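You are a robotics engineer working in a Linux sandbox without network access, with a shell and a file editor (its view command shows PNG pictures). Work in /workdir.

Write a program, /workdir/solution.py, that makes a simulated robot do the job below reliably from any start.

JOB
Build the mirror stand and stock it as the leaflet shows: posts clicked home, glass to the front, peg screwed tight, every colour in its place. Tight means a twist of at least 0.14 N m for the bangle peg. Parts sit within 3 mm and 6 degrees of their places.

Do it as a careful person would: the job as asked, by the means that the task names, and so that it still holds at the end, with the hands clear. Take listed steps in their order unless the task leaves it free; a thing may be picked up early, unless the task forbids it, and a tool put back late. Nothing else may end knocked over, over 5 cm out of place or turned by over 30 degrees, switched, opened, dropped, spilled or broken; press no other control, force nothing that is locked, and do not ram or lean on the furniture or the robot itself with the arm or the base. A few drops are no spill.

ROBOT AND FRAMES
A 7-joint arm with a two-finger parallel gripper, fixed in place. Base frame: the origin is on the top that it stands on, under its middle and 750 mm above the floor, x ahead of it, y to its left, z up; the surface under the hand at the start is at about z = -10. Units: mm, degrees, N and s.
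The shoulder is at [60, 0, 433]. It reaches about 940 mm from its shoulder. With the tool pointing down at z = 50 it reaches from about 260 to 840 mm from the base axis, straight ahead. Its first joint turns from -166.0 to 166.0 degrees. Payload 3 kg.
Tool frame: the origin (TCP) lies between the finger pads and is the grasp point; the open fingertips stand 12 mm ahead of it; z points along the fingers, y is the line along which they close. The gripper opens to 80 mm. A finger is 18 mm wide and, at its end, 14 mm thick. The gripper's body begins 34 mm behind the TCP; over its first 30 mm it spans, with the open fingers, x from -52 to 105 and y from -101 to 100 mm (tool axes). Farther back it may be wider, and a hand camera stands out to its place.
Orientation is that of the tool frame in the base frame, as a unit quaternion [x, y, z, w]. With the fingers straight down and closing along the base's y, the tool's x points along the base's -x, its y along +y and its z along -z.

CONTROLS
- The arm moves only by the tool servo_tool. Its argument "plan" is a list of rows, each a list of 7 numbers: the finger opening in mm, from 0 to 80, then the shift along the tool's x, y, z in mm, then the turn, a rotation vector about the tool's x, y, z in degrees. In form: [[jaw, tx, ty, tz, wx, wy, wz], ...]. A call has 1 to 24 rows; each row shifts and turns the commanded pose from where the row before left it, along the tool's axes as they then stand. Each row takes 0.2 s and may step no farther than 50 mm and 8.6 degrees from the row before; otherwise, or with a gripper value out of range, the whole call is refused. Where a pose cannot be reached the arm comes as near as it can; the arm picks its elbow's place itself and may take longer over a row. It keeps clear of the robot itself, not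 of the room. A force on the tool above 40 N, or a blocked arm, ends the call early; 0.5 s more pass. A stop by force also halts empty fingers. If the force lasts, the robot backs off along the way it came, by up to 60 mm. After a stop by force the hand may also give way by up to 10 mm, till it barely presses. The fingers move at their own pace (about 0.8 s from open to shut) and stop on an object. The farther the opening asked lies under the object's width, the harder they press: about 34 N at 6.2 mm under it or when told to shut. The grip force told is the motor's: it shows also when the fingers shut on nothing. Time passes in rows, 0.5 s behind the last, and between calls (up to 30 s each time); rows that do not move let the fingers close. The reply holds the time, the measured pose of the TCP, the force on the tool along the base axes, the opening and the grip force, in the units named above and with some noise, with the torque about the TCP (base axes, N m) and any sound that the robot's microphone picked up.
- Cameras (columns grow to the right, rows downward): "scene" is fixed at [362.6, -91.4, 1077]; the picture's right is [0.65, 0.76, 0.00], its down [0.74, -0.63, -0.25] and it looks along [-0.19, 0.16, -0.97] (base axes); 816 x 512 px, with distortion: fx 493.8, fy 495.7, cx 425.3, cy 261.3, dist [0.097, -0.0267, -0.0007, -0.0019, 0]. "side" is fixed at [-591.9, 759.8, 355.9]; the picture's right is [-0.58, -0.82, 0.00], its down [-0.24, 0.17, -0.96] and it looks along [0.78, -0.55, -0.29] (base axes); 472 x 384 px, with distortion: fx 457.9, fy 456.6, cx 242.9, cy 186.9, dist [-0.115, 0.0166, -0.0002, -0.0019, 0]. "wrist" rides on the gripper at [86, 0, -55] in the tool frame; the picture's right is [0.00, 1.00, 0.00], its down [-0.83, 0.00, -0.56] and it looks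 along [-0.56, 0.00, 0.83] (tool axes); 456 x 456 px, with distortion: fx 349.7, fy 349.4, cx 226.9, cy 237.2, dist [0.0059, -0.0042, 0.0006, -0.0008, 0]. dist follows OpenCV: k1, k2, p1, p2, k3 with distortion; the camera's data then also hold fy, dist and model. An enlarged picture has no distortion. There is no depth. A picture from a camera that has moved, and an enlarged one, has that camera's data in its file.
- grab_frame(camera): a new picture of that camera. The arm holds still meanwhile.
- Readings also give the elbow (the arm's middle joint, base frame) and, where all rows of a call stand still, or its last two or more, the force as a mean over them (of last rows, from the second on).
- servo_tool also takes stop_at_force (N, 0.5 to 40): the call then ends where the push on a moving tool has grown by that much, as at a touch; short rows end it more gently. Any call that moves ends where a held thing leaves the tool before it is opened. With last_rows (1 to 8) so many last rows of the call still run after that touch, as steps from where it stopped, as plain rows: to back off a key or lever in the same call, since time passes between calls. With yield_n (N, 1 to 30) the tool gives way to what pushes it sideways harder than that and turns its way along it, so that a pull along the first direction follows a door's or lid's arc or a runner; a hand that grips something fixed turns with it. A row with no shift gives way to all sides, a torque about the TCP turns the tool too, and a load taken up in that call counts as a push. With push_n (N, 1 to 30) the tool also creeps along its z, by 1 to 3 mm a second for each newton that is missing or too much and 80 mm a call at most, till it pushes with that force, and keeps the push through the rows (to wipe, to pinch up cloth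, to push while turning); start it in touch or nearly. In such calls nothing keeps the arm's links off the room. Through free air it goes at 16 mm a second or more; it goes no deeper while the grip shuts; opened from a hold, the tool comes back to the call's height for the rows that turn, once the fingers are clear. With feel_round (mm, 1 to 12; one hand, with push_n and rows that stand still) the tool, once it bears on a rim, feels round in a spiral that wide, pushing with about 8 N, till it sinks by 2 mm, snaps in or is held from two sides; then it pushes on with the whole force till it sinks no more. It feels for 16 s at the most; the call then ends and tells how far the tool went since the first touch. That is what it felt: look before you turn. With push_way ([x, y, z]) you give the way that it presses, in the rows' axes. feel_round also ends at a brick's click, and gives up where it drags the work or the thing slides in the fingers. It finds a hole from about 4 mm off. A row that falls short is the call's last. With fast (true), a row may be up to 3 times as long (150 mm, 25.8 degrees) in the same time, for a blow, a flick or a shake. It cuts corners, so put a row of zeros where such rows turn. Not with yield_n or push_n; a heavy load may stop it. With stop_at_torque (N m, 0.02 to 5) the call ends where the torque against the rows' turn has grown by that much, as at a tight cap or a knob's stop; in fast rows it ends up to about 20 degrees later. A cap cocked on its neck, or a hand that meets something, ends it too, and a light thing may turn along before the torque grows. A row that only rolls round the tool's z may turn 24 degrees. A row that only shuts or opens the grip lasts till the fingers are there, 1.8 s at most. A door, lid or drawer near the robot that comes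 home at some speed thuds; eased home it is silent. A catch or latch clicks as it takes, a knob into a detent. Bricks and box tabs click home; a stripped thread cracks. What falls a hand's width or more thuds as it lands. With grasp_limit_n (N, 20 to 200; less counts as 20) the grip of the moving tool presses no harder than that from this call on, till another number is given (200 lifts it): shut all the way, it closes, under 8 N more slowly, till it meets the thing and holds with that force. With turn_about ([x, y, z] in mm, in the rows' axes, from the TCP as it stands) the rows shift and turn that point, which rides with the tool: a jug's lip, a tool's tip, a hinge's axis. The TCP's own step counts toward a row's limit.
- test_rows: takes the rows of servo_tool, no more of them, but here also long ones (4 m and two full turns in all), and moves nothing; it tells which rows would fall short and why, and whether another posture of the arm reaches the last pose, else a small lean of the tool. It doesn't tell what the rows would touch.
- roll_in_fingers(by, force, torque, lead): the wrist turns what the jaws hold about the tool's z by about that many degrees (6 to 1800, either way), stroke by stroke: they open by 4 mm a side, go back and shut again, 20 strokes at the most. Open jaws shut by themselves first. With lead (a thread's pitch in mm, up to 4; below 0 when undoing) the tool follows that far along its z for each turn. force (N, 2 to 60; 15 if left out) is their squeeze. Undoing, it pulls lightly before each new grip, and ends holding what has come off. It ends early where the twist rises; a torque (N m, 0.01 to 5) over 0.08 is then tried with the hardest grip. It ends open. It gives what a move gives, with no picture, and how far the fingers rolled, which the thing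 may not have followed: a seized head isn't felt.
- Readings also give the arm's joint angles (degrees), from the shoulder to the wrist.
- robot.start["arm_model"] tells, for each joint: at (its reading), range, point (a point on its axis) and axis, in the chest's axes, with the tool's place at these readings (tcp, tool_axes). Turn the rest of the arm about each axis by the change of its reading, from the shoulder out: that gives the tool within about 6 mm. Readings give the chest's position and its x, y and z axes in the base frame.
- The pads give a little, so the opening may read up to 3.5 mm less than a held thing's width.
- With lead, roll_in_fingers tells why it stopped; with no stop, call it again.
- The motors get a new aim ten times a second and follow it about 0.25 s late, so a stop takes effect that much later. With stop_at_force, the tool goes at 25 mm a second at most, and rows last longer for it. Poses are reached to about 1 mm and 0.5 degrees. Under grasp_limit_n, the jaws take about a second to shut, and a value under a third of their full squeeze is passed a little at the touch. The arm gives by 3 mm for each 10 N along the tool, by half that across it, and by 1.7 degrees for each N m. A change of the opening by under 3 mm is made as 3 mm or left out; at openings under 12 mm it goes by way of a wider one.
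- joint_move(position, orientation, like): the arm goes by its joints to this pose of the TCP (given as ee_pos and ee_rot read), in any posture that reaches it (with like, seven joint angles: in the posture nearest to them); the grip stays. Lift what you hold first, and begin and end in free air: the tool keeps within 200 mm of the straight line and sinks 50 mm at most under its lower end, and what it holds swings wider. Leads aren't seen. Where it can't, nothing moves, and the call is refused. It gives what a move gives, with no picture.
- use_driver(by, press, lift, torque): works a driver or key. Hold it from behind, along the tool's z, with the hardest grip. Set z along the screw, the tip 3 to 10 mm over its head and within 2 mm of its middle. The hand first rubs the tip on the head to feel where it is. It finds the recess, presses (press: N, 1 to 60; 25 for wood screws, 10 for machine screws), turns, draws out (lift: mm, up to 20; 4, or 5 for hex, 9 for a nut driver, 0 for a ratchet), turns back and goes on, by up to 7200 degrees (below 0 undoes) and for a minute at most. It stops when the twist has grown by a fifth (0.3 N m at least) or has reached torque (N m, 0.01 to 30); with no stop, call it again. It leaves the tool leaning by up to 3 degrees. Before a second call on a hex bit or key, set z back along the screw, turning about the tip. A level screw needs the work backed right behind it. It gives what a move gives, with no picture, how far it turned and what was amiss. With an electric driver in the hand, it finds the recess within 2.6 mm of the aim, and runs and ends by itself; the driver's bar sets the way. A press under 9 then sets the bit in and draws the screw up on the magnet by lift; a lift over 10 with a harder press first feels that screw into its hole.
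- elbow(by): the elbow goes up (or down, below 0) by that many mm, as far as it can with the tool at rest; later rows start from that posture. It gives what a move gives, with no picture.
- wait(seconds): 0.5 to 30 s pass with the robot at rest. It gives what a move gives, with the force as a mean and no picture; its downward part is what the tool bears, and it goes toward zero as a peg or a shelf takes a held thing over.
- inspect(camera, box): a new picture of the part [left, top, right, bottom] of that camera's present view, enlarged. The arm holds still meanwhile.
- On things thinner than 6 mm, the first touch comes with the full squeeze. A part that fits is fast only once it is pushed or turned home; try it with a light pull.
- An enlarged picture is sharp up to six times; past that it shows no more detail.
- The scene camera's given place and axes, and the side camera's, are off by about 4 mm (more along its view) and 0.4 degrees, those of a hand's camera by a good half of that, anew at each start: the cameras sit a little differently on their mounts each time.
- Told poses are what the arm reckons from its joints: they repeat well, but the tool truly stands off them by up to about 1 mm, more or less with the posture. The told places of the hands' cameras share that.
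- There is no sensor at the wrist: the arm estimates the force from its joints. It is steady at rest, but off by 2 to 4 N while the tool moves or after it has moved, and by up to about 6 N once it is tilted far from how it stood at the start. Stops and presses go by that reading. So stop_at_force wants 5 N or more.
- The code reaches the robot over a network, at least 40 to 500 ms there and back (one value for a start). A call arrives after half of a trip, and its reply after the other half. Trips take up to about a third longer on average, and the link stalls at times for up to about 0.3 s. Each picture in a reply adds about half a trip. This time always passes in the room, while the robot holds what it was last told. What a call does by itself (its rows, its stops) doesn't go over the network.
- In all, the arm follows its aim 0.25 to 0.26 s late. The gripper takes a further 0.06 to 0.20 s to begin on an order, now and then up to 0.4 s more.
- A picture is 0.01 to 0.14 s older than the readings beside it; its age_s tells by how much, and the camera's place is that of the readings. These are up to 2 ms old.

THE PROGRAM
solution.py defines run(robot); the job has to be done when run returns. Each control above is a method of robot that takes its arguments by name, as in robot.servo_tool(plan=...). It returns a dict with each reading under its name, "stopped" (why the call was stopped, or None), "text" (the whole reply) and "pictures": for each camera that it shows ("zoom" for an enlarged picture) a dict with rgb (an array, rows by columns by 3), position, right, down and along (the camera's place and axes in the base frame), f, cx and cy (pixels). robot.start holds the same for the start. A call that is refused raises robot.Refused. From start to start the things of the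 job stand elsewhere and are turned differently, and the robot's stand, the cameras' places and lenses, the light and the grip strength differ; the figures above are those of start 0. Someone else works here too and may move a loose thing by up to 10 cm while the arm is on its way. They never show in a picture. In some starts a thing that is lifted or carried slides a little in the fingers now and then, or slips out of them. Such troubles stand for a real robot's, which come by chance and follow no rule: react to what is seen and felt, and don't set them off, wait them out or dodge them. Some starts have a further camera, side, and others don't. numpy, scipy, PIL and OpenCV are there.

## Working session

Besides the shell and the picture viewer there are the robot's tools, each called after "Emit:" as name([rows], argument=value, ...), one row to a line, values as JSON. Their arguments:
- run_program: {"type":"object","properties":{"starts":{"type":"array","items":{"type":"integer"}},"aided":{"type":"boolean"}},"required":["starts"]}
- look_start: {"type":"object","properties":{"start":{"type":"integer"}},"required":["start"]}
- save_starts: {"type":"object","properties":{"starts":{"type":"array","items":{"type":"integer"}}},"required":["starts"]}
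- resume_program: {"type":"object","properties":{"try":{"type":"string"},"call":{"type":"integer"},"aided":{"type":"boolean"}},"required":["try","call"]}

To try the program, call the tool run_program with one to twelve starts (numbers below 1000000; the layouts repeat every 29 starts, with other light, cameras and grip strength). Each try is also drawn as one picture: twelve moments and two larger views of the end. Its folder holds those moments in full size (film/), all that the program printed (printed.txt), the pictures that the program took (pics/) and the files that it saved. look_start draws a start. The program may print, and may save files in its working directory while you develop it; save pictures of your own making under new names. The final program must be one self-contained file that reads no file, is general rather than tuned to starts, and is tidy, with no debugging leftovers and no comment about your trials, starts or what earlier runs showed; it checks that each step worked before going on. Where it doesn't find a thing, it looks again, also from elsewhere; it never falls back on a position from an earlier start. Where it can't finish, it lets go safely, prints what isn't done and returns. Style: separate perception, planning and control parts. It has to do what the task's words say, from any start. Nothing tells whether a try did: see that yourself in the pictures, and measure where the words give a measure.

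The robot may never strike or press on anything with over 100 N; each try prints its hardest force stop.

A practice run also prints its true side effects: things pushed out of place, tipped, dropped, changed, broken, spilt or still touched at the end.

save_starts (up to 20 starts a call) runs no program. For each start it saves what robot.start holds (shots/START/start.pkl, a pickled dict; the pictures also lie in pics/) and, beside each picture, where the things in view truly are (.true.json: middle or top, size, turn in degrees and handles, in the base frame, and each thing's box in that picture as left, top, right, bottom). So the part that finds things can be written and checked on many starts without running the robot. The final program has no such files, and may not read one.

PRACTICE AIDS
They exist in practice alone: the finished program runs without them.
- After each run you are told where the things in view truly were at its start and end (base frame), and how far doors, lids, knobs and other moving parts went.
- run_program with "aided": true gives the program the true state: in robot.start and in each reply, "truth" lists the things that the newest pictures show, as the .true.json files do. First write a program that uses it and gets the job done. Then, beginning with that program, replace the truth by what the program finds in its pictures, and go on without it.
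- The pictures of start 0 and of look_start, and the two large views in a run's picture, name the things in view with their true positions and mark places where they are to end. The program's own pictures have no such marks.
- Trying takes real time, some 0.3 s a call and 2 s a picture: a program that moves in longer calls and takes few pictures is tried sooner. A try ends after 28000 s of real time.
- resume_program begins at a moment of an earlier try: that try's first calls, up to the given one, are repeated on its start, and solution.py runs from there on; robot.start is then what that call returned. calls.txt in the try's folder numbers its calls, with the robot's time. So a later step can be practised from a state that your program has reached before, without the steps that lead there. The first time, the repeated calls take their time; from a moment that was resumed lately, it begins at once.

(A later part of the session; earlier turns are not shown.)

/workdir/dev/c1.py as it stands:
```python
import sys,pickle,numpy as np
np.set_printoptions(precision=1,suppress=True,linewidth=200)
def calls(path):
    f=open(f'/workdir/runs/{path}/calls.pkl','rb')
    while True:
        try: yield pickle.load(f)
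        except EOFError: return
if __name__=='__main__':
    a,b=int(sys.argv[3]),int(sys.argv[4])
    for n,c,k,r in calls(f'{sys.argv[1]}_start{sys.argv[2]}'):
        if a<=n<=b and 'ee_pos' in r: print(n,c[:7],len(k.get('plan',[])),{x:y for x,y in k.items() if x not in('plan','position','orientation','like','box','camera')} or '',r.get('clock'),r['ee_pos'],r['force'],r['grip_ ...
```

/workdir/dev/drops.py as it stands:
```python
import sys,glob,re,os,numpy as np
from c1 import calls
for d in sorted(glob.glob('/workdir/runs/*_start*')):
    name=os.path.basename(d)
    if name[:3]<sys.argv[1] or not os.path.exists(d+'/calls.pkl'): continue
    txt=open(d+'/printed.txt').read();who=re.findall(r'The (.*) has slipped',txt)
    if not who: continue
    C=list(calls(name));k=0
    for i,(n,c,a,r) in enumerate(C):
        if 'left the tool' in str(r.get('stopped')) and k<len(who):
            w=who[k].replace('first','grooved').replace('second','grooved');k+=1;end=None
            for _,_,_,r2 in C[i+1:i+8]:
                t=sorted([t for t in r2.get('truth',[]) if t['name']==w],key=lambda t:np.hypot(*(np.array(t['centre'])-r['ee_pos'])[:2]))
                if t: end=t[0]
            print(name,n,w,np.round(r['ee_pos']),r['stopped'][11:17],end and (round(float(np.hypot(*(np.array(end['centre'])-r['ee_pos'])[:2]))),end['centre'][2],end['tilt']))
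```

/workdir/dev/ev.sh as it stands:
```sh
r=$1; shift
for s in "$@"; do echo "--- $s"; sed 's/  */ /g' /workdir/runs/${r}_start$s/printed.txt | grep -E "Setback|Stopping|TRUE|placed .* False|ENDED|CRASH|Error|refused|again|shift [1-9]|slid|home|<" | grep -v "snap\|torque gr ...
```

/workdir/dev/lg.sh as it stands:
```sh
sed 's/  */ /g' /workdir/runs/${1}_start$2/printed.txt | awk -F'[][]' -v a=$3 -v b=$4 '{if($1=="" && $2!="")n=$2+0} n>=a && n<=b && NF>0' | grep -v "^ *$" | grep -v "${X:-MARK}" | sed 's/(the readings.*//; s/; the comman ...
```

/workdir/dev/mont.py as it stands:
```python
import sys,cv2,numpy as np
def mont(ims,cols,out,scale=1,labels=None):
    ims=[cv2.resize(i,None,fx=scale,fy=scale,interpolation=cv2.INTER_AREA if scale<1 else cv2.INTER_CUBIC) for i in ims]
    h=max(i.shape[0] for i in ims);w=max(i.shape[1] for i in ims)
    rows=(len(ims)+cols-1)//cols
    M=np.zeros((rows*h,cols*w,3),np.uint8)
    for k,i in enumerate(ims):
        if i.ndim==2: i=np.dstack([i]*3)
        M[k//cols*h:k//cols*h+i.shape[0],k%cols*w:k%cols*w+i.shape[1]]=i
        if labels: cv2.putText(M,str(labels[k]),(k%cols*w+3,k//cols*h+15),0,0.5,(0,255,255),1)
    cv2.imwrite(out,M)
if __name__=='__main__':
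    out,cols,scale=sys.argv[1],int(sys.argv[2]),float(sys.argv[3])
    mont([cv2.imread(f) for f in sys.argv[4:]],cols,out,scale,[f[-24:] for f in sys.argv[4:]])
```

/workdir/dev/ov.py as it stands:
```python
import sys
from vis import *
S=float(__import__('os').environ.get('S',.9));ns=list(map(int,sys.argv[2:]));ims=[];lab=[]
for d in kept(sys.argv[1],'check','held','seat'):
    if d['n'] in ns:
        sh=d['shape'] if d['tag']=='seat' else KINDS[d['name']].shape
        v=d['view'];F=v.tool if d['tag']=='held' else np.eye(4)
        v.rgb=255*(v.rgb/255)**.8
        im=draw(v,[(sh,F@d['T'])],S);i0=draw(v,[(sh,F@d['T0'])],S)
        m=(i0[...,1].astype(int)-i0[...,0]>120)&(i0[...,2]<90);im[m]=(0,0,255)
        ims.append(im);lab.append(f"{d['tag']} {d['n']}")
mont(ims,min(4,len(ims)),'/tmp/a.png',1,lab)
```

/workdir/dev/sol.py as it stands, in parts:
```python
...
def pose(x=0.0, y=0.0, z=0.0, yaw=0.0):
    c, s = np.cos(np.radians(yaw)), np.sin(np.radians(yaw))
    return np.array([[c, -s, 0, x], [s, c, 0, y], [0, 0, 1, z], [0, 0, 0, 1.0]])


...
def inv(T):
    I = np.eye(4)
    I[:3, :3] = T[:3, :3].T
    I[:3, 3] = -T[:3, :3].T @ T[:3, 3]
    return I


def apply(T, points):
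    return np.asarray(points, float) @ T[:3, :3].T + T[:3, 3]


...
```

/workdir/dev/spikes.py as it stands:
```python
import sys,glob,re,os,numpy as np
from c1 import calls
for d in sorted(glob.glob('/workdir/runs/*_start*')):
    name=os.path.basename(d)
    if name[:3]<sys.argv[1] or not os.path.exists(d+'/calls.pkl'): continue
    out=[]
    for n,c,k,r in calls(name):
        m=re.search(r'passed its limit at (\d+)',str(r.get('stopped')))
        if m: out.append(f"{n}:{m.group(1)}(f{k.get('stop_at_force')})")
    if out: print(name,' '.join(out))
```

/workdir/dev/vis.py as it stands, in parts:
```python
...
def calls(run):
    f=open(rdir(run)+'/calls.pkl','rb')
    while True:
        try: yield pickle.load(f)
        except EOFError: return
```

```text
                                                                                                                                                                                                                                                                                                                                                                                                                                                                                                                                                                                                                                                                                                                                                                                                                                                                                                                                                                                                                                                                                                                                                                                                                                                                                                                                                                                                                                                                                                                                                                                                                                                                                          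                                                                                                                                                                                                                                                                                                                                                                                                                                                                                                                                                                                                                                                                                                                                                                                                                                                                                         
open: [] 1381 s

start 143: the program ran to its end; ended at 1254 s after 710 calls; force stops 0; side effects: none; picture: runs/047_start143/film.png
truly, at the start (base frame, mm): mirror middle [8.0, 470.0, 63.0], turned -28.0 degrees; top rail middle [-78.0, 306.0, 15.0], turned -28.0 degrees; bangle middle [578.0, 6.0, 9.0], turned -41.0 degrees; lipstick rack middle [390.0, -66.0, 15.0], turned -41.0 degrees; brush holder middle [283.0, -109.0, 17.0], turned -137.0 degrees; red lipstick middle [453.0, -39.0, 37.0], turned -41.0 degrees; pink lipstick middle [453.0, 108.0, 37.0], turned -29.0 degrees; orange lipstick middle [566.0, -60.0, 37.0], turned 40.0 degrees; purple lipstick middle [419.0, -9.0, 37.0], turned -41.0 degrees; teal nail polish middle [436.0, 68.0, 34.0], turned 79.0 degrees; yellow nail polish middle [481.0, 17.0, 34.0], turned -41.0 degrees; black powder brush middle [505.0, 141.0, 11.0],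 turned 30.0 degrees; white blusher brush middle [520.0, 69.0, 62.0], turned -41.0 degrees; grooved post middle [-91.0, 409.0, 75.0], turned -28.0 degrees; grooved post middle [-38.0, 381.0, 75.0], turned -28.0 degrees; bangle peg middle [24.0, 349.0, 27.0], turned 152.0 degrees
truly, at the end (base frame, mm): mirror middle [308.0, 274.0, 79.0], turned -42.0 degrees; top rail middle [309.0, 274.0, 148.0], turned 138.0 degrees; bangle middle [348.0, 131.0, 25.0], turned 68.0 degrees; lipstick rack middle [225.0, 227.0, 19.0], turned -42.0 degrees; brush holder middle [157.0, 306.0, 27.0], turned 139.0 degrees; red lipstick middle [188.0, 260.0, 45.0], turned 48.0 degrees; pink lipstick middle [213.0, 238.0, 45.0], turned 48.0 degrees; orange lipstick middle [238.0, 216.0, 45.0], turned -43.0 degrees; purple lipstick middle [262.0, 194.0, 45.0], turned -42.0 degrees; teal nail polish middle [287.0, 155.0, 38.0], turned 159.0 degrees; yellow nail polish middle [319.0, 191.0, 38.0], turned -98.0 degrees; black powder brush middle [170.0, 321.0, 70.0], turned 135.0 degrees; white blusher brush middle [144.0, 291.0, 70.0], turned 6.0 degrees; grooved post middle [243.0, 332.0, 79.0], turned -42.0 degrees; grooved post middle [375.0, 215.0, 79.0], turned -42.0 degrees; bangle peg middle [349.0, 131.0, 43.0], turned 26.0 degrees
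                                                                                                                                                                                                                                                                                                                                                                                                                                                                                                                                                                                                                                                                                                                                                                                                                                                                                                                                                                                                                                                                                                                                                                                                                                                                                                                                                                                                                                                                                                                                                                                                                                                                                                                                                                                                                                                                                                                                                                                                                                                                                                                                                                                                                                                                                                                                                                                                                                                                                                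                                                                                   
open: [] 1694 s
```

```bash
cd /workdir/dev; W=150 bash ev.sh 047 101 125 139 | grep -v refused | head -90; python3 drops.py 047; python3 spikes.py 047 | tail -20
```

```text
--- 101
[132] placed mirror False 5.01 0.44
[139] pressed home 0.76
[140] == slide [ 3.38 324.08 -3.69] [-65. 112.58 0. ]
[151] TRUE MOVE top rail [8.0, 233.0, 10.0] [-10.0, 264.0, 10.0] 0 tcp [-73.4, 349.3, 15.2]
[151] TRUE MOVE bangle peg [75.0, 321.0, 22.0] [57.0, 351.0, 22.0] 0 tcp [-73.4, 349.3, 15.2]
[152] TRUE MOVE top rail [-10.0, 264.0, 10.0] [-27.0, 296.0, 11.0] 0 tcp [-90.4, 381.2, 15.8]
[152] TRUE MOVE bangle peg [57.0, 351.0, 22.0] [40.0, 383.0, 22.0] 0 tcp [-90.4, 381.2, 15.8]
[153] TRUE MOVE top rail [-27.0, 296.0, 11.0] [-45.0, 328.0, 10.0] 0 tcp [-107.8, 413.4, 16.1]
[153] TRUE MOVE bangle peg [40.0, 383.0, 22.0] [22.0, 415.0, 22.0] 0 tcp [-107.8, 413.4, 16.1]
[154] TRUE MOVE top rail [-45.0, 328.0, 10.0] [-54.0, 347.0, 11.0] 0 tcp [-117.1, 431.7, 16.6]
[154] TRUE MOVE bangle peg [22.0, 415.0, 22.0] [13.0, 434.0, 22.0] 0 tcp [-117.1, 431.7, 16.6]
[154] slid [-61.22 114.77 1.46] [-65. 112.58 0. ] [0. 0. 0.] [-0.3 -1.2 -2. ] 20.5
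[168] tray shift 3 0.67
Setback: the teal nail polish is not where it was
Setback: the teal nail polish is not where it was
Setback: the teal nail polish is not where it was
Stopping: the teal nail polish is not to be found
[826] slid [ 57.93 -108.42 0.44] [ 57.37 -108.07 0. ] [0. 0. 0.] [-0.4 -3.8 1. ] 20.5
--- 125
[130] placed mirror False 8.21 0.63
[136] pressed home 0.27
Setback: the red lipstick has shifted
[351] < servo_tool {'out of reach, approached as far as the arm can': 'row 1 (row 1: joint 5, 6 at its end (1 is at the shoulder); short by 10.0 mm an
[352] < servo_tool {'out of reach, approached as far as the arm can': 'row 1 (row 1: joint 5, 6 at its end (1 is at the shoulder); short by 10.0 mm an
[353] < servo_tool {'out of reach, approached as far as the arm can': 'row 1 (row 1: joint 5, 6 at its end (1 is at the shoulder); short by 9.0 mm and
[354] < servo_tool {'out of reach, approached as far as the arm can': 'row 1 (row 1: joint 5, 6 at its end (1 is at the shoulder); short by 8.0 mm and
[355] < servo_tool {'out of reach, approached as far as the arm can': 'row 1 (row 1: joint 5, 6 at its end (1 is at the shoulder); short by 8.0 mm and
[356] < servo_tool {'out of reach, approached as far as the arm can': 'row 1 (row 1: joint 5, 6 at its end (1 is at the shoulder); short by 6.0 mm and
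[357] < servo_tool {'out of reach, approached as far as the arm can': 'row 1 (row 1: joint 5, 6 at its end (1 is at the shoulder); short by 6.0 mm and
[358] < servo_tool {'out of reach, approached as far as the arm can': 'row 1 (row 1: joint 5, 6 at its end (1 is at the shoulder); short by 9.0 mm and
[359] < servo_tool {'out of reach, approached as far as the arm can': 'row 1 (row 1: joint 5, 6 at its end (1 is at the shoulder); short by 14.0 mm an
[360] < servo_tool {'out of reach, approached as far as the arm can': 'row 1 (row 1: joint 5, 6 at its end (1 is at the shoulder); short by 19.0 mm an
Setback: the arm does not reach there
[365] < joint_move {'heard': 'thud, thud'} the held thing left the tool
Setback: the arm was stopped on its way
Setback: the hand is empty
Setback: there is no way to move the red lipstick
Setback: there is no way to move the red lipstick
Stopping: there is no way to move the red lipstick
--- 139
[82] slid [42.81 4.39 5.99] [36.89 2.91 0. ] [5.98 0.47 0. ] [-5.9 1.1 0.1] 39.9
[96] board again 0.8 [-5.47 -0.11 -0. ] -0.06
[177] placed mirror False 6.73 0.67
[182] < servo_tool {} stopped in row 12: the force on the tool passed its limit at 40 N 
[183] pressed home 0.4
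Setback: the white blusher brush is not in its place
[750] == slide [278.16 254.17 4.25] [ 5.21 29.54 0. ]
[760] slid [ 5.04 30.88 -0.91] [ 5.21 29.54 0. ] [0. 0. 0.] [ 1.7 -2.2 -0.5] 26.5
Stopping: the white blusher brush is not to be found
[969] slid [ -3.8 -28.96 -0.06] [ -5.16 -29.29 -0. ] [0. 0. 0.] [-0.1 -0.3 0. ] 20.4
047_start125 365 red lipstick [ 488. -399.  414.] ing le (10, 3.0, 90)
047_start127 160 mirror [ -1. 581. 160.] row 5: (13, 67.0, 0)
047_start127 243 bangle peg [265. 212. 136.] row 5: (36, 47.0, 0)
047_start127 558 teal nail polish [360. 166. 145.] row 5: (120, 19.0, 90)
047_start143 312 lipstick rack [416. -87.  44.] row 2: (34, 15.0, 0)
047_start139 182:40(f12.0)
```

```bash
cd /workdir/dev && grep -n "teal" ../runs/047_start101/printed.txt | cut -c1-200 | head -40; echo; bash lg.sh 047 125 325 366 | cut -c1-210 | head -60
```

```text
26:[47] spot teal nail polish 0.75 [600.64 388.18  28.8    0.     0.     1.  ]
244:[455] == teal nail polish 0.6 0.06 lean 0.0 [ 0.  0. 55.] h 0.0 [ 56.92  59.62 -23.02  91.3   34.66  36.37  90.54] [ 41.38  37.3    0.   136.13   0.     6.56 -80.42]
245:[460] check teal nail polish 0.31 0.0 [-7.98  0.85 -0.02] [-0.01 -0.02 -7.64]
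246:Setback: the teal nail polish is not where it was
252:[471] spot teal nail polish 0.59 [600.54 388.51  28.86   0.     0.     1.  ]
254:[471] == teal nail polish 0.58 0.06 lean 0.0 [ 0.  0. 55.] h 0.0 [ 56.94  59.63 -23.02  91.27  34.67  36.39  90.9 ] [ 41.38  37.3    0.   136.13   0.     6.56 -80.42]
255:[476] check teal nail polish 0.31 0.0 [-7.31  0.19 -0.  ] [-0.   -0.01 -5.05]
256:Setback: the teal nail polish is not where it was
262:[487] spot teal nail polish 0.44 [600.58 388.52  28.84   0.     0.     1.  ]
263:[493] spot teal nail polish 0.46 [600.8  388.44  28.55  -0.     0.     1.  ]
269:[502] spot teal nail polish 0.42 [600.74 388.44  28.67   0.     0.     1.  ]
270:[508] spot teal nail polish 0.46 [600.73 388.17  28.57   0.     0.     1.  ]
274:[518] spot teal nail polish 0.4 [618.99 389.85  10.27   1.     0.09  -0.  ]
275:[524] spot teal nail polish 0.46 [600.62 388.62  28.88   0.     0.     1.  ]
279:[533] spot teal nail polish 0.47 [595.75 404.67  10.23  -0.38   0.92   0.  ]
280:[539] spot teal nail polish 0.45 [600.66 388.58  28.82   0.     0.     1.  ]
283:[549] spot teal nail polish 0.38 [597.42 387.14  29.3   -0.    -0.     1.  ]
284:[555] spot teal nail polish 0.47 [601.   388.47  28.7   -0.     0.     1.  ]
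287:[564] spot teal nail polish 0.0 None
292:[579] spot teal nail polish 0.0 None
298:[590] spot teal nail polish 0.42 [600.67 388.52  28.66   0.    -0.     1.  ]
299:[596] spot teal nail polish 0.45 [600.77 388.48  28.57   0.     0.     1.  ]
305:[606] spot teal nail polish 0.45 [600.7  388.48  28.94   0.     0.     1.  ]
306:[612] spot teal nail polish 0.46 [600.78 388.59  28.53   0.     0.     1.  ]
308:[612] == teal nail polish 0.57 0.06 lean 0.0 [ 0.  0. 55.] h 0.0 [ 56.94  59.69 -23.07  91.15  34.72  36.52  91.23] [ 41.38  37.3    0.   136.13   0.     6.56 -80.42]
309:[616] check teal nail polish 0.0 0.0 [0. 0. 0.] [0. 0. 0.]
310:Setback: the teal nail polish is not where it was
316:[627] spot teal nail polish 0.32 [600.91 388.64  28.78   0.     0.     1.  ]
317:[633] spot teal nail polish 0.34 [600.91 388.57  28.44  -0.     0.     1.  ]
323:[642] spot teal nail polish 0.34 [605.23 406.12  10.31   0.25   0.97   0.  ]
324:[648] spot teal nail polish 0.35 [600.71 388.47  28.82   0.     0.     1.  ]
328:[658] spot teal nail polish 0.38 [619.71 391.1   10.16   1.     0.09  -0.  ]
329:[664] spot teal nail polish 0.35 [600.46 388.64  28.97   0.     0.     1.  ]
333:[673] spot teal nail polish 0.37 [595.74 404.66  10.21  -0.38   0.93   0.  ]
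334:[679] spot teal nail polish 0.35 [600.65 388.67  28.77   0.     0.     1.  ]
337:[689] spot teal nail polish 0.29 [597.93 387.22  29.3   -0.    -0.     1.  ]
340:[698] spot teal nail polish 0.0 None
344:[712] spot teal nail polish 0.0 None
351:[723] spot teal nail polish 0.34 [591.34 405.6   10.21  -0.47   0.88   0.  ]
352:[729] spot teal nail polish 0.32 [600.77 388.55  28.58   0.     0.     1.  ]

[325] refused [ 2.8 16.45 -43.19 164.21 37.24 9.66 89.28] [-81.7 31.8 41.2 141.9 121.2 -30.7 -2.2] it found no way there; nothing moved
[326] refused [ 5.42 15.8 -46.15 164.21 34.37 10.44 90.72] [-79.9 30.8 39.2 141.1 124.1 -30.1 -5.4] it found no way there; nothing moved
[326] refused [ 4.11 16.12 -44.67 164.21 35.81 10.05 90. ] [-79.9 30.8 39.2 141.1 124.1 -30.1 -5.4] it found no way there; nothing moved
[327] refused [ 5.42 15.8 -46.15 164.21 34.37 10.44 90.72] [-80.1 30.9 39.6 140.8 124.2 -30.4 -6.1] it found no way there; nothing moved
[328] refused [ 9.33 14.83 -50.6 164.21 30.07 11.61 92.86] [-80.6 30.9 40.3 140.4 124.7 -31. -7. ] it found no way there; nothing moved
[328] refused [ 8.03 15.15 -49.12 164.21 31.5 11.22 92.15] [-80.6 30.9 40.3 140.4 124.7 -31. -7. ] it found no way there; nothing moved
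[328] refused [ 6.72 15.48 -47.63 164.21 32.94 10.83 91.43] [-80.6 30.9 40.3 140.4 124.7 -31. -7. ] it found no way there; nothing moved
[329] refused [ 8.03 15.15 -49.12 164.21 31.5 11.22 92.15] [-80.9 30.8 40.8 140.2 125. -31.3 -7.8] it found no way there; nothing moved
[330] refused [ 9.33 14.83 -50.6 164.21 30.07 11.61 92.86] [-79.9 30.3 39.8 139.6 126.8 -31.2 -9.9] it found no way there; nothing moved
[331] refused [ 9.67 17.24 -48.24 158.78 28.17 14.23 87.47] [-80.3 30.2 40.5 139.4 127. -31.6 -10.9] it found no way there; nothing moved
[331] refused [ 9.5 16.02 -49.46 161.53 28.98 12.93 90.24] [-80.3 30.2 40.5 139.4 127. -31.6 -10.9] it found no way there; nothing moved
[331] refused [ 9.41 15.42 -50.03 162.87 29.53 12.27 91.55] [-80.3 30.2 40.5 139.4 127. -31.6 -10.9] it found no way there; nothing moved
[332] refused [ 9.5 16.02 -49.46 161.53 28.98 12.93 90.24] [-79.9 31.5 41.1 137.8 126.4 -32.8 -12.5] it found no way there; nothing moved
[333] refused [ 9.67 17.24 -48.24 158.78 28.17 14.23 87.47] [-76.2 31.3 38. 135.5 129.6 -32.7 -17.8] it found no way there; nothing moved
[333] refused [ 9.58 16.63 -48.85 160.15 28.58 13.58 88.86] [-76.2 31.3 38. 135.5 129.6 -32.7 -17.8] it found no way there; nothing moved
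[334] refused [ 9.67 17.24 -48.24 158.78 28.17 14.23 87.47] [-73.2 31.3 35.7 133.2 132.5 -32.9 -22.7] it found no way there; nothing moved
[335] refused [ 11.99 16.53 -48. 158.62 25.07 13.85 85.09] [-69.7 31.5 32.7 131. 135.2 -32.8 -27.7] it found no way there; nothing moved
[335] refused [ 12.26 16.01 -48.93 159.99 25.67 13.26 86.34] [-69.7 31.5 32.7 131. 135.2 -32.8 -27.7] it found no way there; nothing moved
[335] refused [ 10.96 16.62 -48.59 159.39 26.92 13.75 86.9 ] [-69.7 31.5 32.7 131. 135.2 -32.8 -27.7] it found no way there; nothing moved
[336] refused [ 12.26 16.01 -48.93 159.99 25.67 13.26 86.34] [-69.1 31. 33.3 131.9 134.5 -32.5 -28.2] it found no way there; nothing moved
[337] refused [ 11.99 16.53 -48. 158.62 25.07 13.85 85.09] [-68.3 30.6 33.9 132.7 133.9 -32.3 -28.8] it found no way there; nothing moved
[338] refused [ 12.65 15.98 -45.78 157.15 19.91 13.89 82.48] [-65.8 31. 32.1 130.5 135.9 -32.8 -33. ] it found no way there; nothing moved
[338] refused [ 12.76 16.04 -47.07 158.11 21.94 13.71 83.68] [-65.8 31. 32.1 130.5 135.9 -32.8 -33. ] it found no way there; nothing moved
[338] refused [ 12.24 16.55 -47.07 157.68 23.21 14.07 83.76] [-65.8 31. 32.1 130.5 135.9 -32.8 -33. ] it found no way there; nothing moved
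[338] refused [ 11.72 17.06 -47.07 157.25 24.48 14.43 83.83] [-65.8 31. 32.1 130.5 135.9 -32.8 -33. ] it found no way there; nothing moved
[339] refused [ 12.24 16.55 -47.07 157.68 23.21 14.07 83.76] [-61.6 31.1 28.2 128.1 139.6 -32.6 -38.5] it found no way there; nothing moved
[340] refused [ 12.76 16.04 -47.07 158.11 21.94 13.71 83.68] [-61.1 30.8 28.7 128.6 139. -32.5 -38.9] it found no way there; nothing moved
[341] refused [ 12.65 15.98 -45.78 157.15 19.91 13.89 82.48] [-60.8 30.5 29.1 129.1 138.5 -32.4 -39.5] it found no way there; nothing moved
[341] refused [ 13.28 15.53 -47.07 158.53 20.67 13.35 83.61] [-60.8 30.5 29.1 129.1 138.5 -32.4 -39.5] it found no way there; nothing moved
[342] refused [ 12.65 15.98 -45.78 157.15 19.91 13.89 82.48] [-60.3 30.3 29.6 129.5 138.2 -32.3 -39.8] it found no way there; nothing moved
[343] refused [ 4.96 19.49 -33.34 146.56 12.27 17.08 75.84] [-57.8 30.8 27.9 127.6 140. -32.7 -43.6] it found no way there; nothing moved
[343] refused [ 9.06 17.73 -39.47 151.11 15.66 16.09 78.37] [-57.8 30.8 27.9 127.6 140. -32.7 -43.6] it found no way there; nothing moved
[343] refused [ 10.38 17.24 -41.61 152.99 17.21 15.44 79.44] [-57.8 30.8 27.9 127.6 140. -32.7 -43.6] it found no way there; nothing moved
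[343] refused [ 11.2 16.84 -43.06 154.38 18.18 14.93 80.4 ] [-57.8 30.8 27.9 127.6 140. -32.7 -43.6] it found no way there; nothing moved
[343] refused [ 12.01 16.43 -44.5 155.77 19.16 14.42 81.35] [-57.8 30.8 27.9 127.6 140. -32.7 -43.6] it found no way there; nothing moved
[344] refused [ 11.2 16.84 -43.06 154.38 18.18 14.93 80.4 ] [-53.8 31. 24.1 125.2 143.7 -32.6 -49.3] it found no way there; nothing moved
[345] refused [ 10.38 17.24 -41.61 152.99 17.21 15.44 79.44] [-49.9 31.3 20.4 122.7 147.4 -32.8 -55. ] it found no way there; nothing moved
[346] refused [ 9.06 17.73 -39.47 151.11 15.66 16.09 78.37] [-45.3 31.6 15.8 120.4 152.1 -32.7 -61.4] it found no way there; nothing moved
[346] refused [ 9.72 17.49 -40.54 152.05 16.44 15.77 78.9 ] [-45.3 31.6 15.8 120.4 152.1 -32.7 -61.4] it found no way there; nothing moved
[347] refused [ 9.06 17.73 -39.47 151.11 15.66 16.09 78.37] [-41.2 32.1 11.8 118.7 155.5 -32.8 -65.7] it found no way there; nothing moved
[348] refused [ 4.96 19.49 -33.34 146.56 12.27 17.08 75.84] [-37.6 32.2 7.8 117.2 159.6 -32.9 -71. ] it found no way there; nothing moved
[348] refused [ 6.77 18.43 -35.97 148.26 13.05 17.06 76.98] [-37.6 32.2 7.8 117.2 159.6 -32.9 -71. ] it found no way there; nothing moved
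[348] refused [ 7.58 18.21 -37.18 149.22 13.97 16.74 77.4 ] [-37.6 32.2 7.8 117.2 159.6 -32.9 -71. ] it found no way there; nothing moved
[348] refused [ 8.4 17.98 -38.4 150.17 14.89 16.42 77.83] [-37.6 32.2 7.8 117.2 159.6 -32.9 -71. ] it found no way there; nothing moved
[349] refused [ 7.58 18.21 -37.18 149.22 13.97 16.74 77.4 ] [-33.2 32.7 2.9 115.6 164.6 -32.8 -77. ] it found no way there; nothing moved
[350] refused [ 6.77 18.43 -35.97 148.26 13.05 17.06 76.98] [-32.6 32.9 3.3 115.1 163.6 -32.6 -77.2] it found no way there; nothing moved
[351] < servo_tool {'out of reach, approached as far as the arm can': 'row 1 (row 1: joint 5, 6 at its end (1 is at the shoulder); short by 10.0 mm and 2.0 degrees)'} 
[351] offset [-9.01 -0.47 -1.84] [-0.21 0.01 1.57]
[351] refused [ 4.96 19.49 -33.34 146.56 12.27 17.08 75.84] [-32.6 32.9 3.3 115.1 163.6 -32.6 -77.2] it found no way there; nothing moved
[351] refused [ 5.96 18.66 -34.75 147.31 12.13 17.38 76.55] [-32.6 32.9 3.3 115.1 163.6 -32.6 -77.2] it found no way there; nothing moved
[352] < servo_tool {'out of reach, approached as far as the arm can': 'row 1 (row 1: joint 5, 6 at its end (1 is at the shoulder); short by 10.0 mm and 2.0 degrees)'} 
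[352] offset [-9.71 -0.45 -1.53] [-0.67 -0.35 1.76]
[352] refused [ 4.96 19.49 -33.34 146.56 12.27 17.08 75.84] [-32. 33.2 3.6 114.3 162.9 -32.7 -77.3] it found no way there; nothing moved
[353] < servo_tool {'out of reach, approached as far as the arm can': 'row 1 (row 1: joint 5, 6 at its end (1 is at the shoulder); short by 9.0 mm and 2.0 degrees)'} 
[353] offset [-8.09 0.29 -0.5 ] [-1. 0.15 1.52]
[353] refused [ 0.13 23.01 -26.51 142.62 11.41 16.2 72.96] [-32.4 33.8 4.5 113.5 162.7 -32.5 -78.3] it found no way there; nothing moved
[353] refused [ 1.97 21.98 -29.12 144.33 12.69 16.16 73.71] [-32.4 33.8 4.5 113.5 162.7 -32.5 -78.3] it found no way there; nothing moved
[353] refused [ 2.97 21.15 -30.53 145.07 12.55 16.47 74.42] [-32.4 33.8 4.5 113.5 162.7 -32.5 -78.3] it found no way there; nothing moved
[353] refused [ 3.97 20.32 -31.93 145.82 12.41 16.77 75.13] [-32.4 33.8 4.5 113.5 162.7 -32.5 -78.3] it found no way there; nothing moved
[354] < servo_tool {'out of reach, approached as far as the arm can': 'row 1 (row 1: joint 5, 6 at its end (1 is at the shoulder); short by 8.0 mm and 2.0 degrees)'} 
```

```bash
cd /workdir/dev && grep -n "== white" -A40 ../runs/047_start139/printed.txt | cut -c1-200 | head -90;  grep "spot white" ../runs/047_start139/printed.txt | cut -c1-200; bash lg.sh 047 139 172 184; python3 c1.py 047 139 178 184
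```

```text
275:[556] == white blusher brush 1.05 1.43 lean 45.0 [ 2.05  0.55 67.12] h 0.0 [ -59.14   60.77    8.88   79.81    8.67   82.56 -162.55] [  37.56   27.16   -7.49  158.67  -99.81   42.25 -171.33]
276-[560] check white blusher brush 0.72 0.79 [-0.5   0.99 -0.28] [-0.05  0.08 10.  ]
277-[566] at grasp False [-0.37  0.97  0.32] [0.08 0.14 0.2 ]
278-[567] grip 13.2 13 35.3 [-1.   -1.68  0.58]
279-[568] carry True 0
280-[568] carry True 0
281-[584] by joints [  37.78   11.45   -8.9   166.08  -92.58   43.07 -183.57] [  31.8   11.4   -3.2  166.1  -93.1   44.3 -183.5]
282-[586] board 0.79 [-0.28 -0.27 -0.  ] 0.12
283-[587] held 0.69 [0.02 0.07 0.02] [-0.07  8.55  0.08]
284-[587] carry True 0
285-[590] board 0.69 [0.25 0.01 0.  ] 0.04
286-[591] held 0.65 [ 0.6  -0.15  0.27] [-0.15 23.65  0.33]
287-[591] carry True 0
288-[594] board 0.8 [ 0.49 -0.69  0.  ] -0.11
289-[595] held 0.6 [-0.26 -0.28  0.06] [  0.1  -10.02  -0.28]
290-[595] carry False 0
291-[598] board 0.75 [-0.52  0.42 -0.  ] -0.02
292-[599] held 0.71 [ 0.5   0.02 -0.25] [-0.   -0.14 -0.  ]
293-[602] above [-0.79 -0.27 44.11] [-0.04 -0.1   0.26] [ 1.2 -2.8  0.9]
294-[603] sink False [-0.62  0.22 35.8 ] [ 0.  -3.6  7.7]
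295-[604] sink False [-0.63  0.62 35.5 ] [-1.7 -4.4 15.4]
296-[605] sink True [-0.33  0.02 34.8 ] [ 0.5 -3.5 -0.6]
297-[606] sink True [-0.92  0.32 34.6 ] [ 0.2 -3.9  0.8]
298-[609] board 0.67 [ 0.5  -0.07  0.  ] 0.06
299-[610] check white blusher brush 0.3 0.14 [ 0.09  0.11 -1.58] [-0.87  0.53 -0.01]
300-Setback: the white blusher brush is not in its place
301-[623] relocate mirror 0.54 1.27 0.08
302-[623] relocate top rail 0.85 0.39 0.07
303-[623] relocate red lipstick 0.64 1.21 0.18
304-[623] relocate pink lipstick 0.75 0.66 1.5
305-[623] relocate orange lipstick 0.69 1.04 0.07
306-[623] relocate purple lipstick 0.76 0.69 1.53
307-[623] relocate teal nail polish 0.68 0.82 0.15
308-[623] relocate yellow nail polish 0.7 0.39 0.26
309-[623] relocate bangle 0.68 1.02 0.12
310-[623] relocate black powder brush 0.66 1.56 1.84
311-[632] tray shift False 0.36
312-[632] tray shift False 0.0
313-[632] spot white blusher brush 0.49 [278.13 131.56   6.56   0.99  -0.15   0.05]
314-[638] spot white blusher brush 0.48 [279.47 131.82   7.05   0.99  -0.15   0.05]
315-[649] tray shift False 0.0
[53] spot white blusher brush 0.71 [ 440.91 -401.8    65.23   -0.01   -0.01    1.  ]
[632] spot white blusher brush 0.49 [278.13 131.56   6.56   0.99  -0.15   0.05]
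[638] spot white blusher brush 0.48 [279.47 131.82   7.05   0.99  -0.15   0.05]
[649] spot white blusher brush 0.47 [276.39 127.35   6.48   0.99  -0.1    0.05]
[657] spot white blusher brush 0.47 [282.88 131.63   6.71   0.99  -0.14   0.05]
[666] spot white blusher brush 0.53 [281.81 131.34   6.75   0.99  -0.13   0.05]
[672] spot white blusher brush 0.47 [281.34 131.63   7.07   0.99  -0.14   0.05]
[681] spot white blusher brush 0.0 None
[690] spot white blusher brush 0.0 None
[701] spot white blusher brush 0.22 [ 400.71 -259.95    6.8     1.      0.04    0.05]
[711] spot white blusher brush 0.35 [ 378.34 -276.45    6.51    1.     -0.07    0.05]
[717] spot white blusher brush 0.31 [ 321.53 -201.33   27.59    0.11   -0.99    0.05]
[728] spot white blusher brush 0.52 [278.2  131.84   6.55   0.99  -0.15   0.05]
[734] spot white blusher brush 0.33 [324.62 102.5   24.33   0.86  -0.5    0.06]
[743] spot white blusher brush 0.52 [278.52 131.44   6.2    0.99  -0.16   0.05]
[750] spot white blusher brush 0.49 [282.38 131.73   6.4    0.99  -0.13  -0.01]
[782] spot white blusher brush 0.4 [ 295.74 -124.86   12.4     0.05   -1.      0.03]
[788] spot white blusher brush 0.26 [ 307.95 -226.49   11.48    0.14   -0.99    0.04]
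[797] spot white blusher brush 0.3 [453.6   22.23  59.7   -0.    -0.     1.  ]
[806] spot white blusher brush 0.35 [448.63 -15.15  65.47  -0.02  -0.03   1.  ]
[812] spot white blusher brush 0.27 [ 360.69 -106.71   97.68    0.      0.      1.  ]
[823] spot white blusher brush 0.29 [ 302.39 -132.4     6.49   -0.      1.      0.05]
[834] spot white blusher brush 0.52 [285.89  91.53   6.27   0.69   0.72   0.02]
[841] spot white blusher brush 0.38 [365.89 116.06  60.89   0.01  -0.99   0.13]
[850] spot white blusher brush 0.0 None
[859] spot white blusher brush 0.0 None
[870] spot white blusher brush 0.34 [365.8   92.42   6.46  -1.    -0.05   0.05]
[878] spot white blusher brush 0.21 [452.   -33.58   4.83  -0.14   0.99   0.03]
[887] spot white blusher brush 0.37 [359.19  92.93   5.96  -1.    -0.04   0.05]
[894] spot white blusher brush 0.33 [358.82  92.07   6.18  -1.    -0.06   0.05]
[903] spot white blusher brush 0.32 [445.55 -11.41  80.75  -0.    -0.     1.  ]
[909] spot white blusher brush 0.28 [451.02 -95.45  80.76   0.     0.     1.  ]
[921] spot white blusher brush 0.29 [ 302.41 -138.42    6.45    0.03    1.      0.05]
[932] spot white blusher brush 0.0 None
[943] spot white blusher brush 0.21 [ 420.45 -306.     62.58   -0.02   -0.03    1.  ]
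[952] spot white blusher brush 0.41 [ 398.36 -270.19    6.56    1.     -0.03    0.05]
[958] spot white blusher brush 0.22 [ 395.9  -255.84   10.89   -1.      0.07    0.07]
[172] sink False [0.25 0.6 0. ] [ 2.1 -1.7 -0.6]
[173] pressed [ 0.65 0.71 -0.5 ] [ 1. -1.1 1.3] 
[176] board 0.81 [0.45 0.7 0. ] 0.15
[177] check mirror 0.89 0.8 [-0.03 -0.08 6.68] [ 0.65 -0.15 0.11]
[177] placed mirror False 6.73 0.67
[182] < servo_tool {} stopped in row 12: the force on the tool passed its limit at 40 N 
[182] offset [ 0.66 0.77 -0.24] [-0.06 0.29 0.15]
[182] sink True [1.09 0.91 0.5 ] [-0.1 0.1 2.6]
[183] pressed home 0.4
[184] == top rail 0.34 0.06 lean 0.0 [-25. 0. 9.] h 0.0 [ 68.65 41.17 -8.17 156.04 -22.49 -17.68 -180.37] [ -15.6 12.62 0. 156.71 0. 10.67 -110.2 ]
179 servo_t 20  306.9 [433.4, -81.8, 225.1] [1.9, 1.0, -0.3] 16.0   
180 servo_t 3  308.3 [433.4, -81.9, 225.3] [2.0, 1.3, -0.3] 0.0   
181 servo_t 15 {'stop_at_force': 12.0} 311.8 [433.4, -81.6, 168.4] [0.6, -1.3, 1.2] 0.0   
182 servo_t 12 {'stop_at_force': 12.0} 315.1 [433.6, -81.0, 156.2] [-0.1, 0.1, 2.6] 0.0  stopped in row 12: the force on the tool passed its limit at 40 N (the 
183 servo_t 15 {'stop_at_force': np.float64(11.4)} 317.0 [433.7, -80.8, 156.1] [-0.2, -1.1, -0.3] 0.0  stopped in row 7: the force on the tool changed by as much as was aske 
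184 servo_t 6  318.8 [433.1, -81.8, 225.4] [1.5, 0.2, -0.8] 0.0   
```

```bash
cd /workdir/dev && S=.75 python3 ov.py 47.139 587 591 595 599 610 && cp /tmp/a.png /tmp/b.png && S=.9 python3 ov.py 47.101 460 476 616; python3 - <<'EOF'
from vis import *
for n,c,k,r in calls('47.139'):
    if 566<=n<=611 and r.get('truth') and 'ee_pos' in r:
        t=[t for t in r['truth'] if 'white' in t['name']]
        if t:
            T=pose(*r['ee_pos']);T[:3,:3]=Rotation.from_quat(r['ee_rot']).as_matrix()
            print(n,c,apply(inv(T),t[0]['centre']),t[0]['tilt'],t[0]['centre'],r['ee_pos'],r['force'])
EOF
```

```text
566 servo_tool [ 3.24 -0.82  3.85] 0 [440.0, -402.0, 65.0] [439.3, -402.7, 70.0] [-1.0, -1.7, 0.5]
567 servo_tool [ 3.22 -0.76  4.  ] 1 [440.0, -402.0, 65.0] [439.4, -402.8, 70.1] [-1.1, -1.7, 0.7]
568 servo_tool [ 2.72 -0.36  3.09] 1 [440.0, -402.0, 116.0] [439.7, -402.4, 120.1] [-0.7, -0.9, -1.2]
569 servo_tool [ 2.58 -0.43  3.8 ] 1 [440.0, -402.0, 126.0] [439.8, -403.0, 130.5] [-0.9, -0.4, -1.3]
570 joint_move [ 2.97 -0.76  2.69] 1 [440.0, -390.0, 143.0] [439.2, -390.1, 147.0] [-0.9, -1.2, -1.8]
571 joint_move [ 2.35 -0.56  3.46] 1 [429.0, -336.0, 158.0] [428.9, -337.0, 162.1] [0.3, -1.0, -0.8]
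572 joint_move [ 3.54 -1.24  3.39] 1 [412.0, -265.0, 159.0] [411.1, -265.9, 163.9] [-0.3, -0.5, -0.5]
573 joint_move [ 3.15 -0.65  2.94] 1 [391.0, -187.0, 182.0] [390.7, -187.6, 186.3] [0.4, -1.1, 1.4]
574 joint_move [ 2.72 -0.07  3.09] 1 [385.0, -157.0, 203.0] [385.3, -157.1, 207.1] [0.5, -1.2, 0.0]
575 joint_move [ 2.93 -0.09  2.87] 1 [380.0, -117.0, 205.0] [380.0, -117.1, 209.1] [1.6, -1.4, 0.1]
576 joint_move [ 3.25 -0.17  3.4 ] 1 [387.0, -102.0, 205.0] [387.2, -102.1, 209.7] [1.2, -0.2, 0.2]
577 joint_move [ 2.95 -0.7   3.56] 1 [382.0, -83.0, 206.0] [382.8, -83.3, 210.6] [2.3, -0.9, 0.9]
578 joint_move [ 3.82 -0.27  3.39] 1 [389.0, -68.0, 207.0] [389.0, -68.4, 212.1] [-0.2, -2.2, -1.0]
579 servo_tool [ 3.51 -0.82  3.28] 1 [380.0, -53.0, 207.0] [380.6, -53.6, 211.8] [1.8, -1.8, -0.1]
580 joint_move [ 3.62 -0.59  3.44] 1 [364.0, -29.0, 201.0] [364.5, -29.3, 206.0] [0.8, -3.3, 0.6]
581 joint_move [3.35 0.19 3.3 ] 1 [350.0, -12.0, 190.0] [349.8, -12.0, 194.7] [2.5, -4.1, 0.7]
582 joint_move [3.62 0.05 3.45] 1 [314.0, 23.0, 189.0] [314.0, 22.9, 194.0] [2.1, -2.5, -1.0]
583 joint_move [ 3.4  -0.05  3.53] 1 [320.0, 35.0, 163.0] [320.0, 35.1, 167.9] [1.2, -2.0, -0.3]
584 servo_tool [2.7  0.22 3.24] 1 [326.0, 49.0, 134.0] [325.6, 49.2, 138.2] [1.7, -3.7, 0.0]
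589 servo_tool [ 3.43 -0.36  3.43] 8 [325.0, 48.0, 133.0] [325.1, 48.8, 137.8] [1.6, -3.0, -0.1]
593 servo_tool [3.2  0.23 3.01] 31 [326.0, 47.0, 135.0] [324.2, 48.3, 138.8] [1.2, -4.3, 0.5]
597 servo_tool [3.43 0.04 3.45] 21 [327.0, 46.0, 134.0] [325.6, 47.2, 138.5] [1.4, -4.2, 1.2]
600 servo_tool [3.2  0.5  3.19] 21 [327.0, 46.0, 125.0] [325.4, 46.7, 129.2] [1.8, -3.5, 1.2]
601 servo_tool [2.96 0.15 3.27] 21 [327.0, 47.0, 123.0] [325.5, 48.1, 127.0] [0.9, -3.0, 0.8]
602 servo_tool [3.09 0.19 3.72] 21 [326.0, 46.0, 120.0] [324.2, 47.3, 124.3] [1.2, -2.8, 0.9]
603 servo_tool [ 2.84 -0.35  3.56] 22 [326.0, 46.0, 112.0] [324.6, 47.7, 116.0] [0.0, -3.6, 7.7]
604 servo_tool [2.73 0.11 3.06] 22 [326.0, 47.0, 112.0] [324.6, 48.1, 115.7] [-1.7, -4.4, 15.4]
605 servo_tool [ 2.08 -0.4   2.82] 24 [326.0, 46.0, 112.0] [324.9, 47.5, 115.0] [0.5, -3.5, -0.6]
606 servo_tool [ 2.53 -0.24  3.76] 24 [326.0, 46.0, 111.0] [324.3, 47.8, 114.8] [0.2, -3.9, 0.8]
607 servo_tool [21.47 -0.7  18.22] 34 [330.0, 42.0, 88.0] [324.2, 48.0, 114.9] [0.2, -3.7, 0.1]
608 servo_tool [72.54 39.42 73.52] 131 [338.0, 88.0, 42.0] [283.0, 83.6, 137.8] [1.8, -5.3, -1.3]
611 servo_tool [72.85 39.84 73.41] 131 [338.0, 88.0, 42.0] [282.8, 83.4, 138.0] [2.0, -5.1, -1.4]
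```

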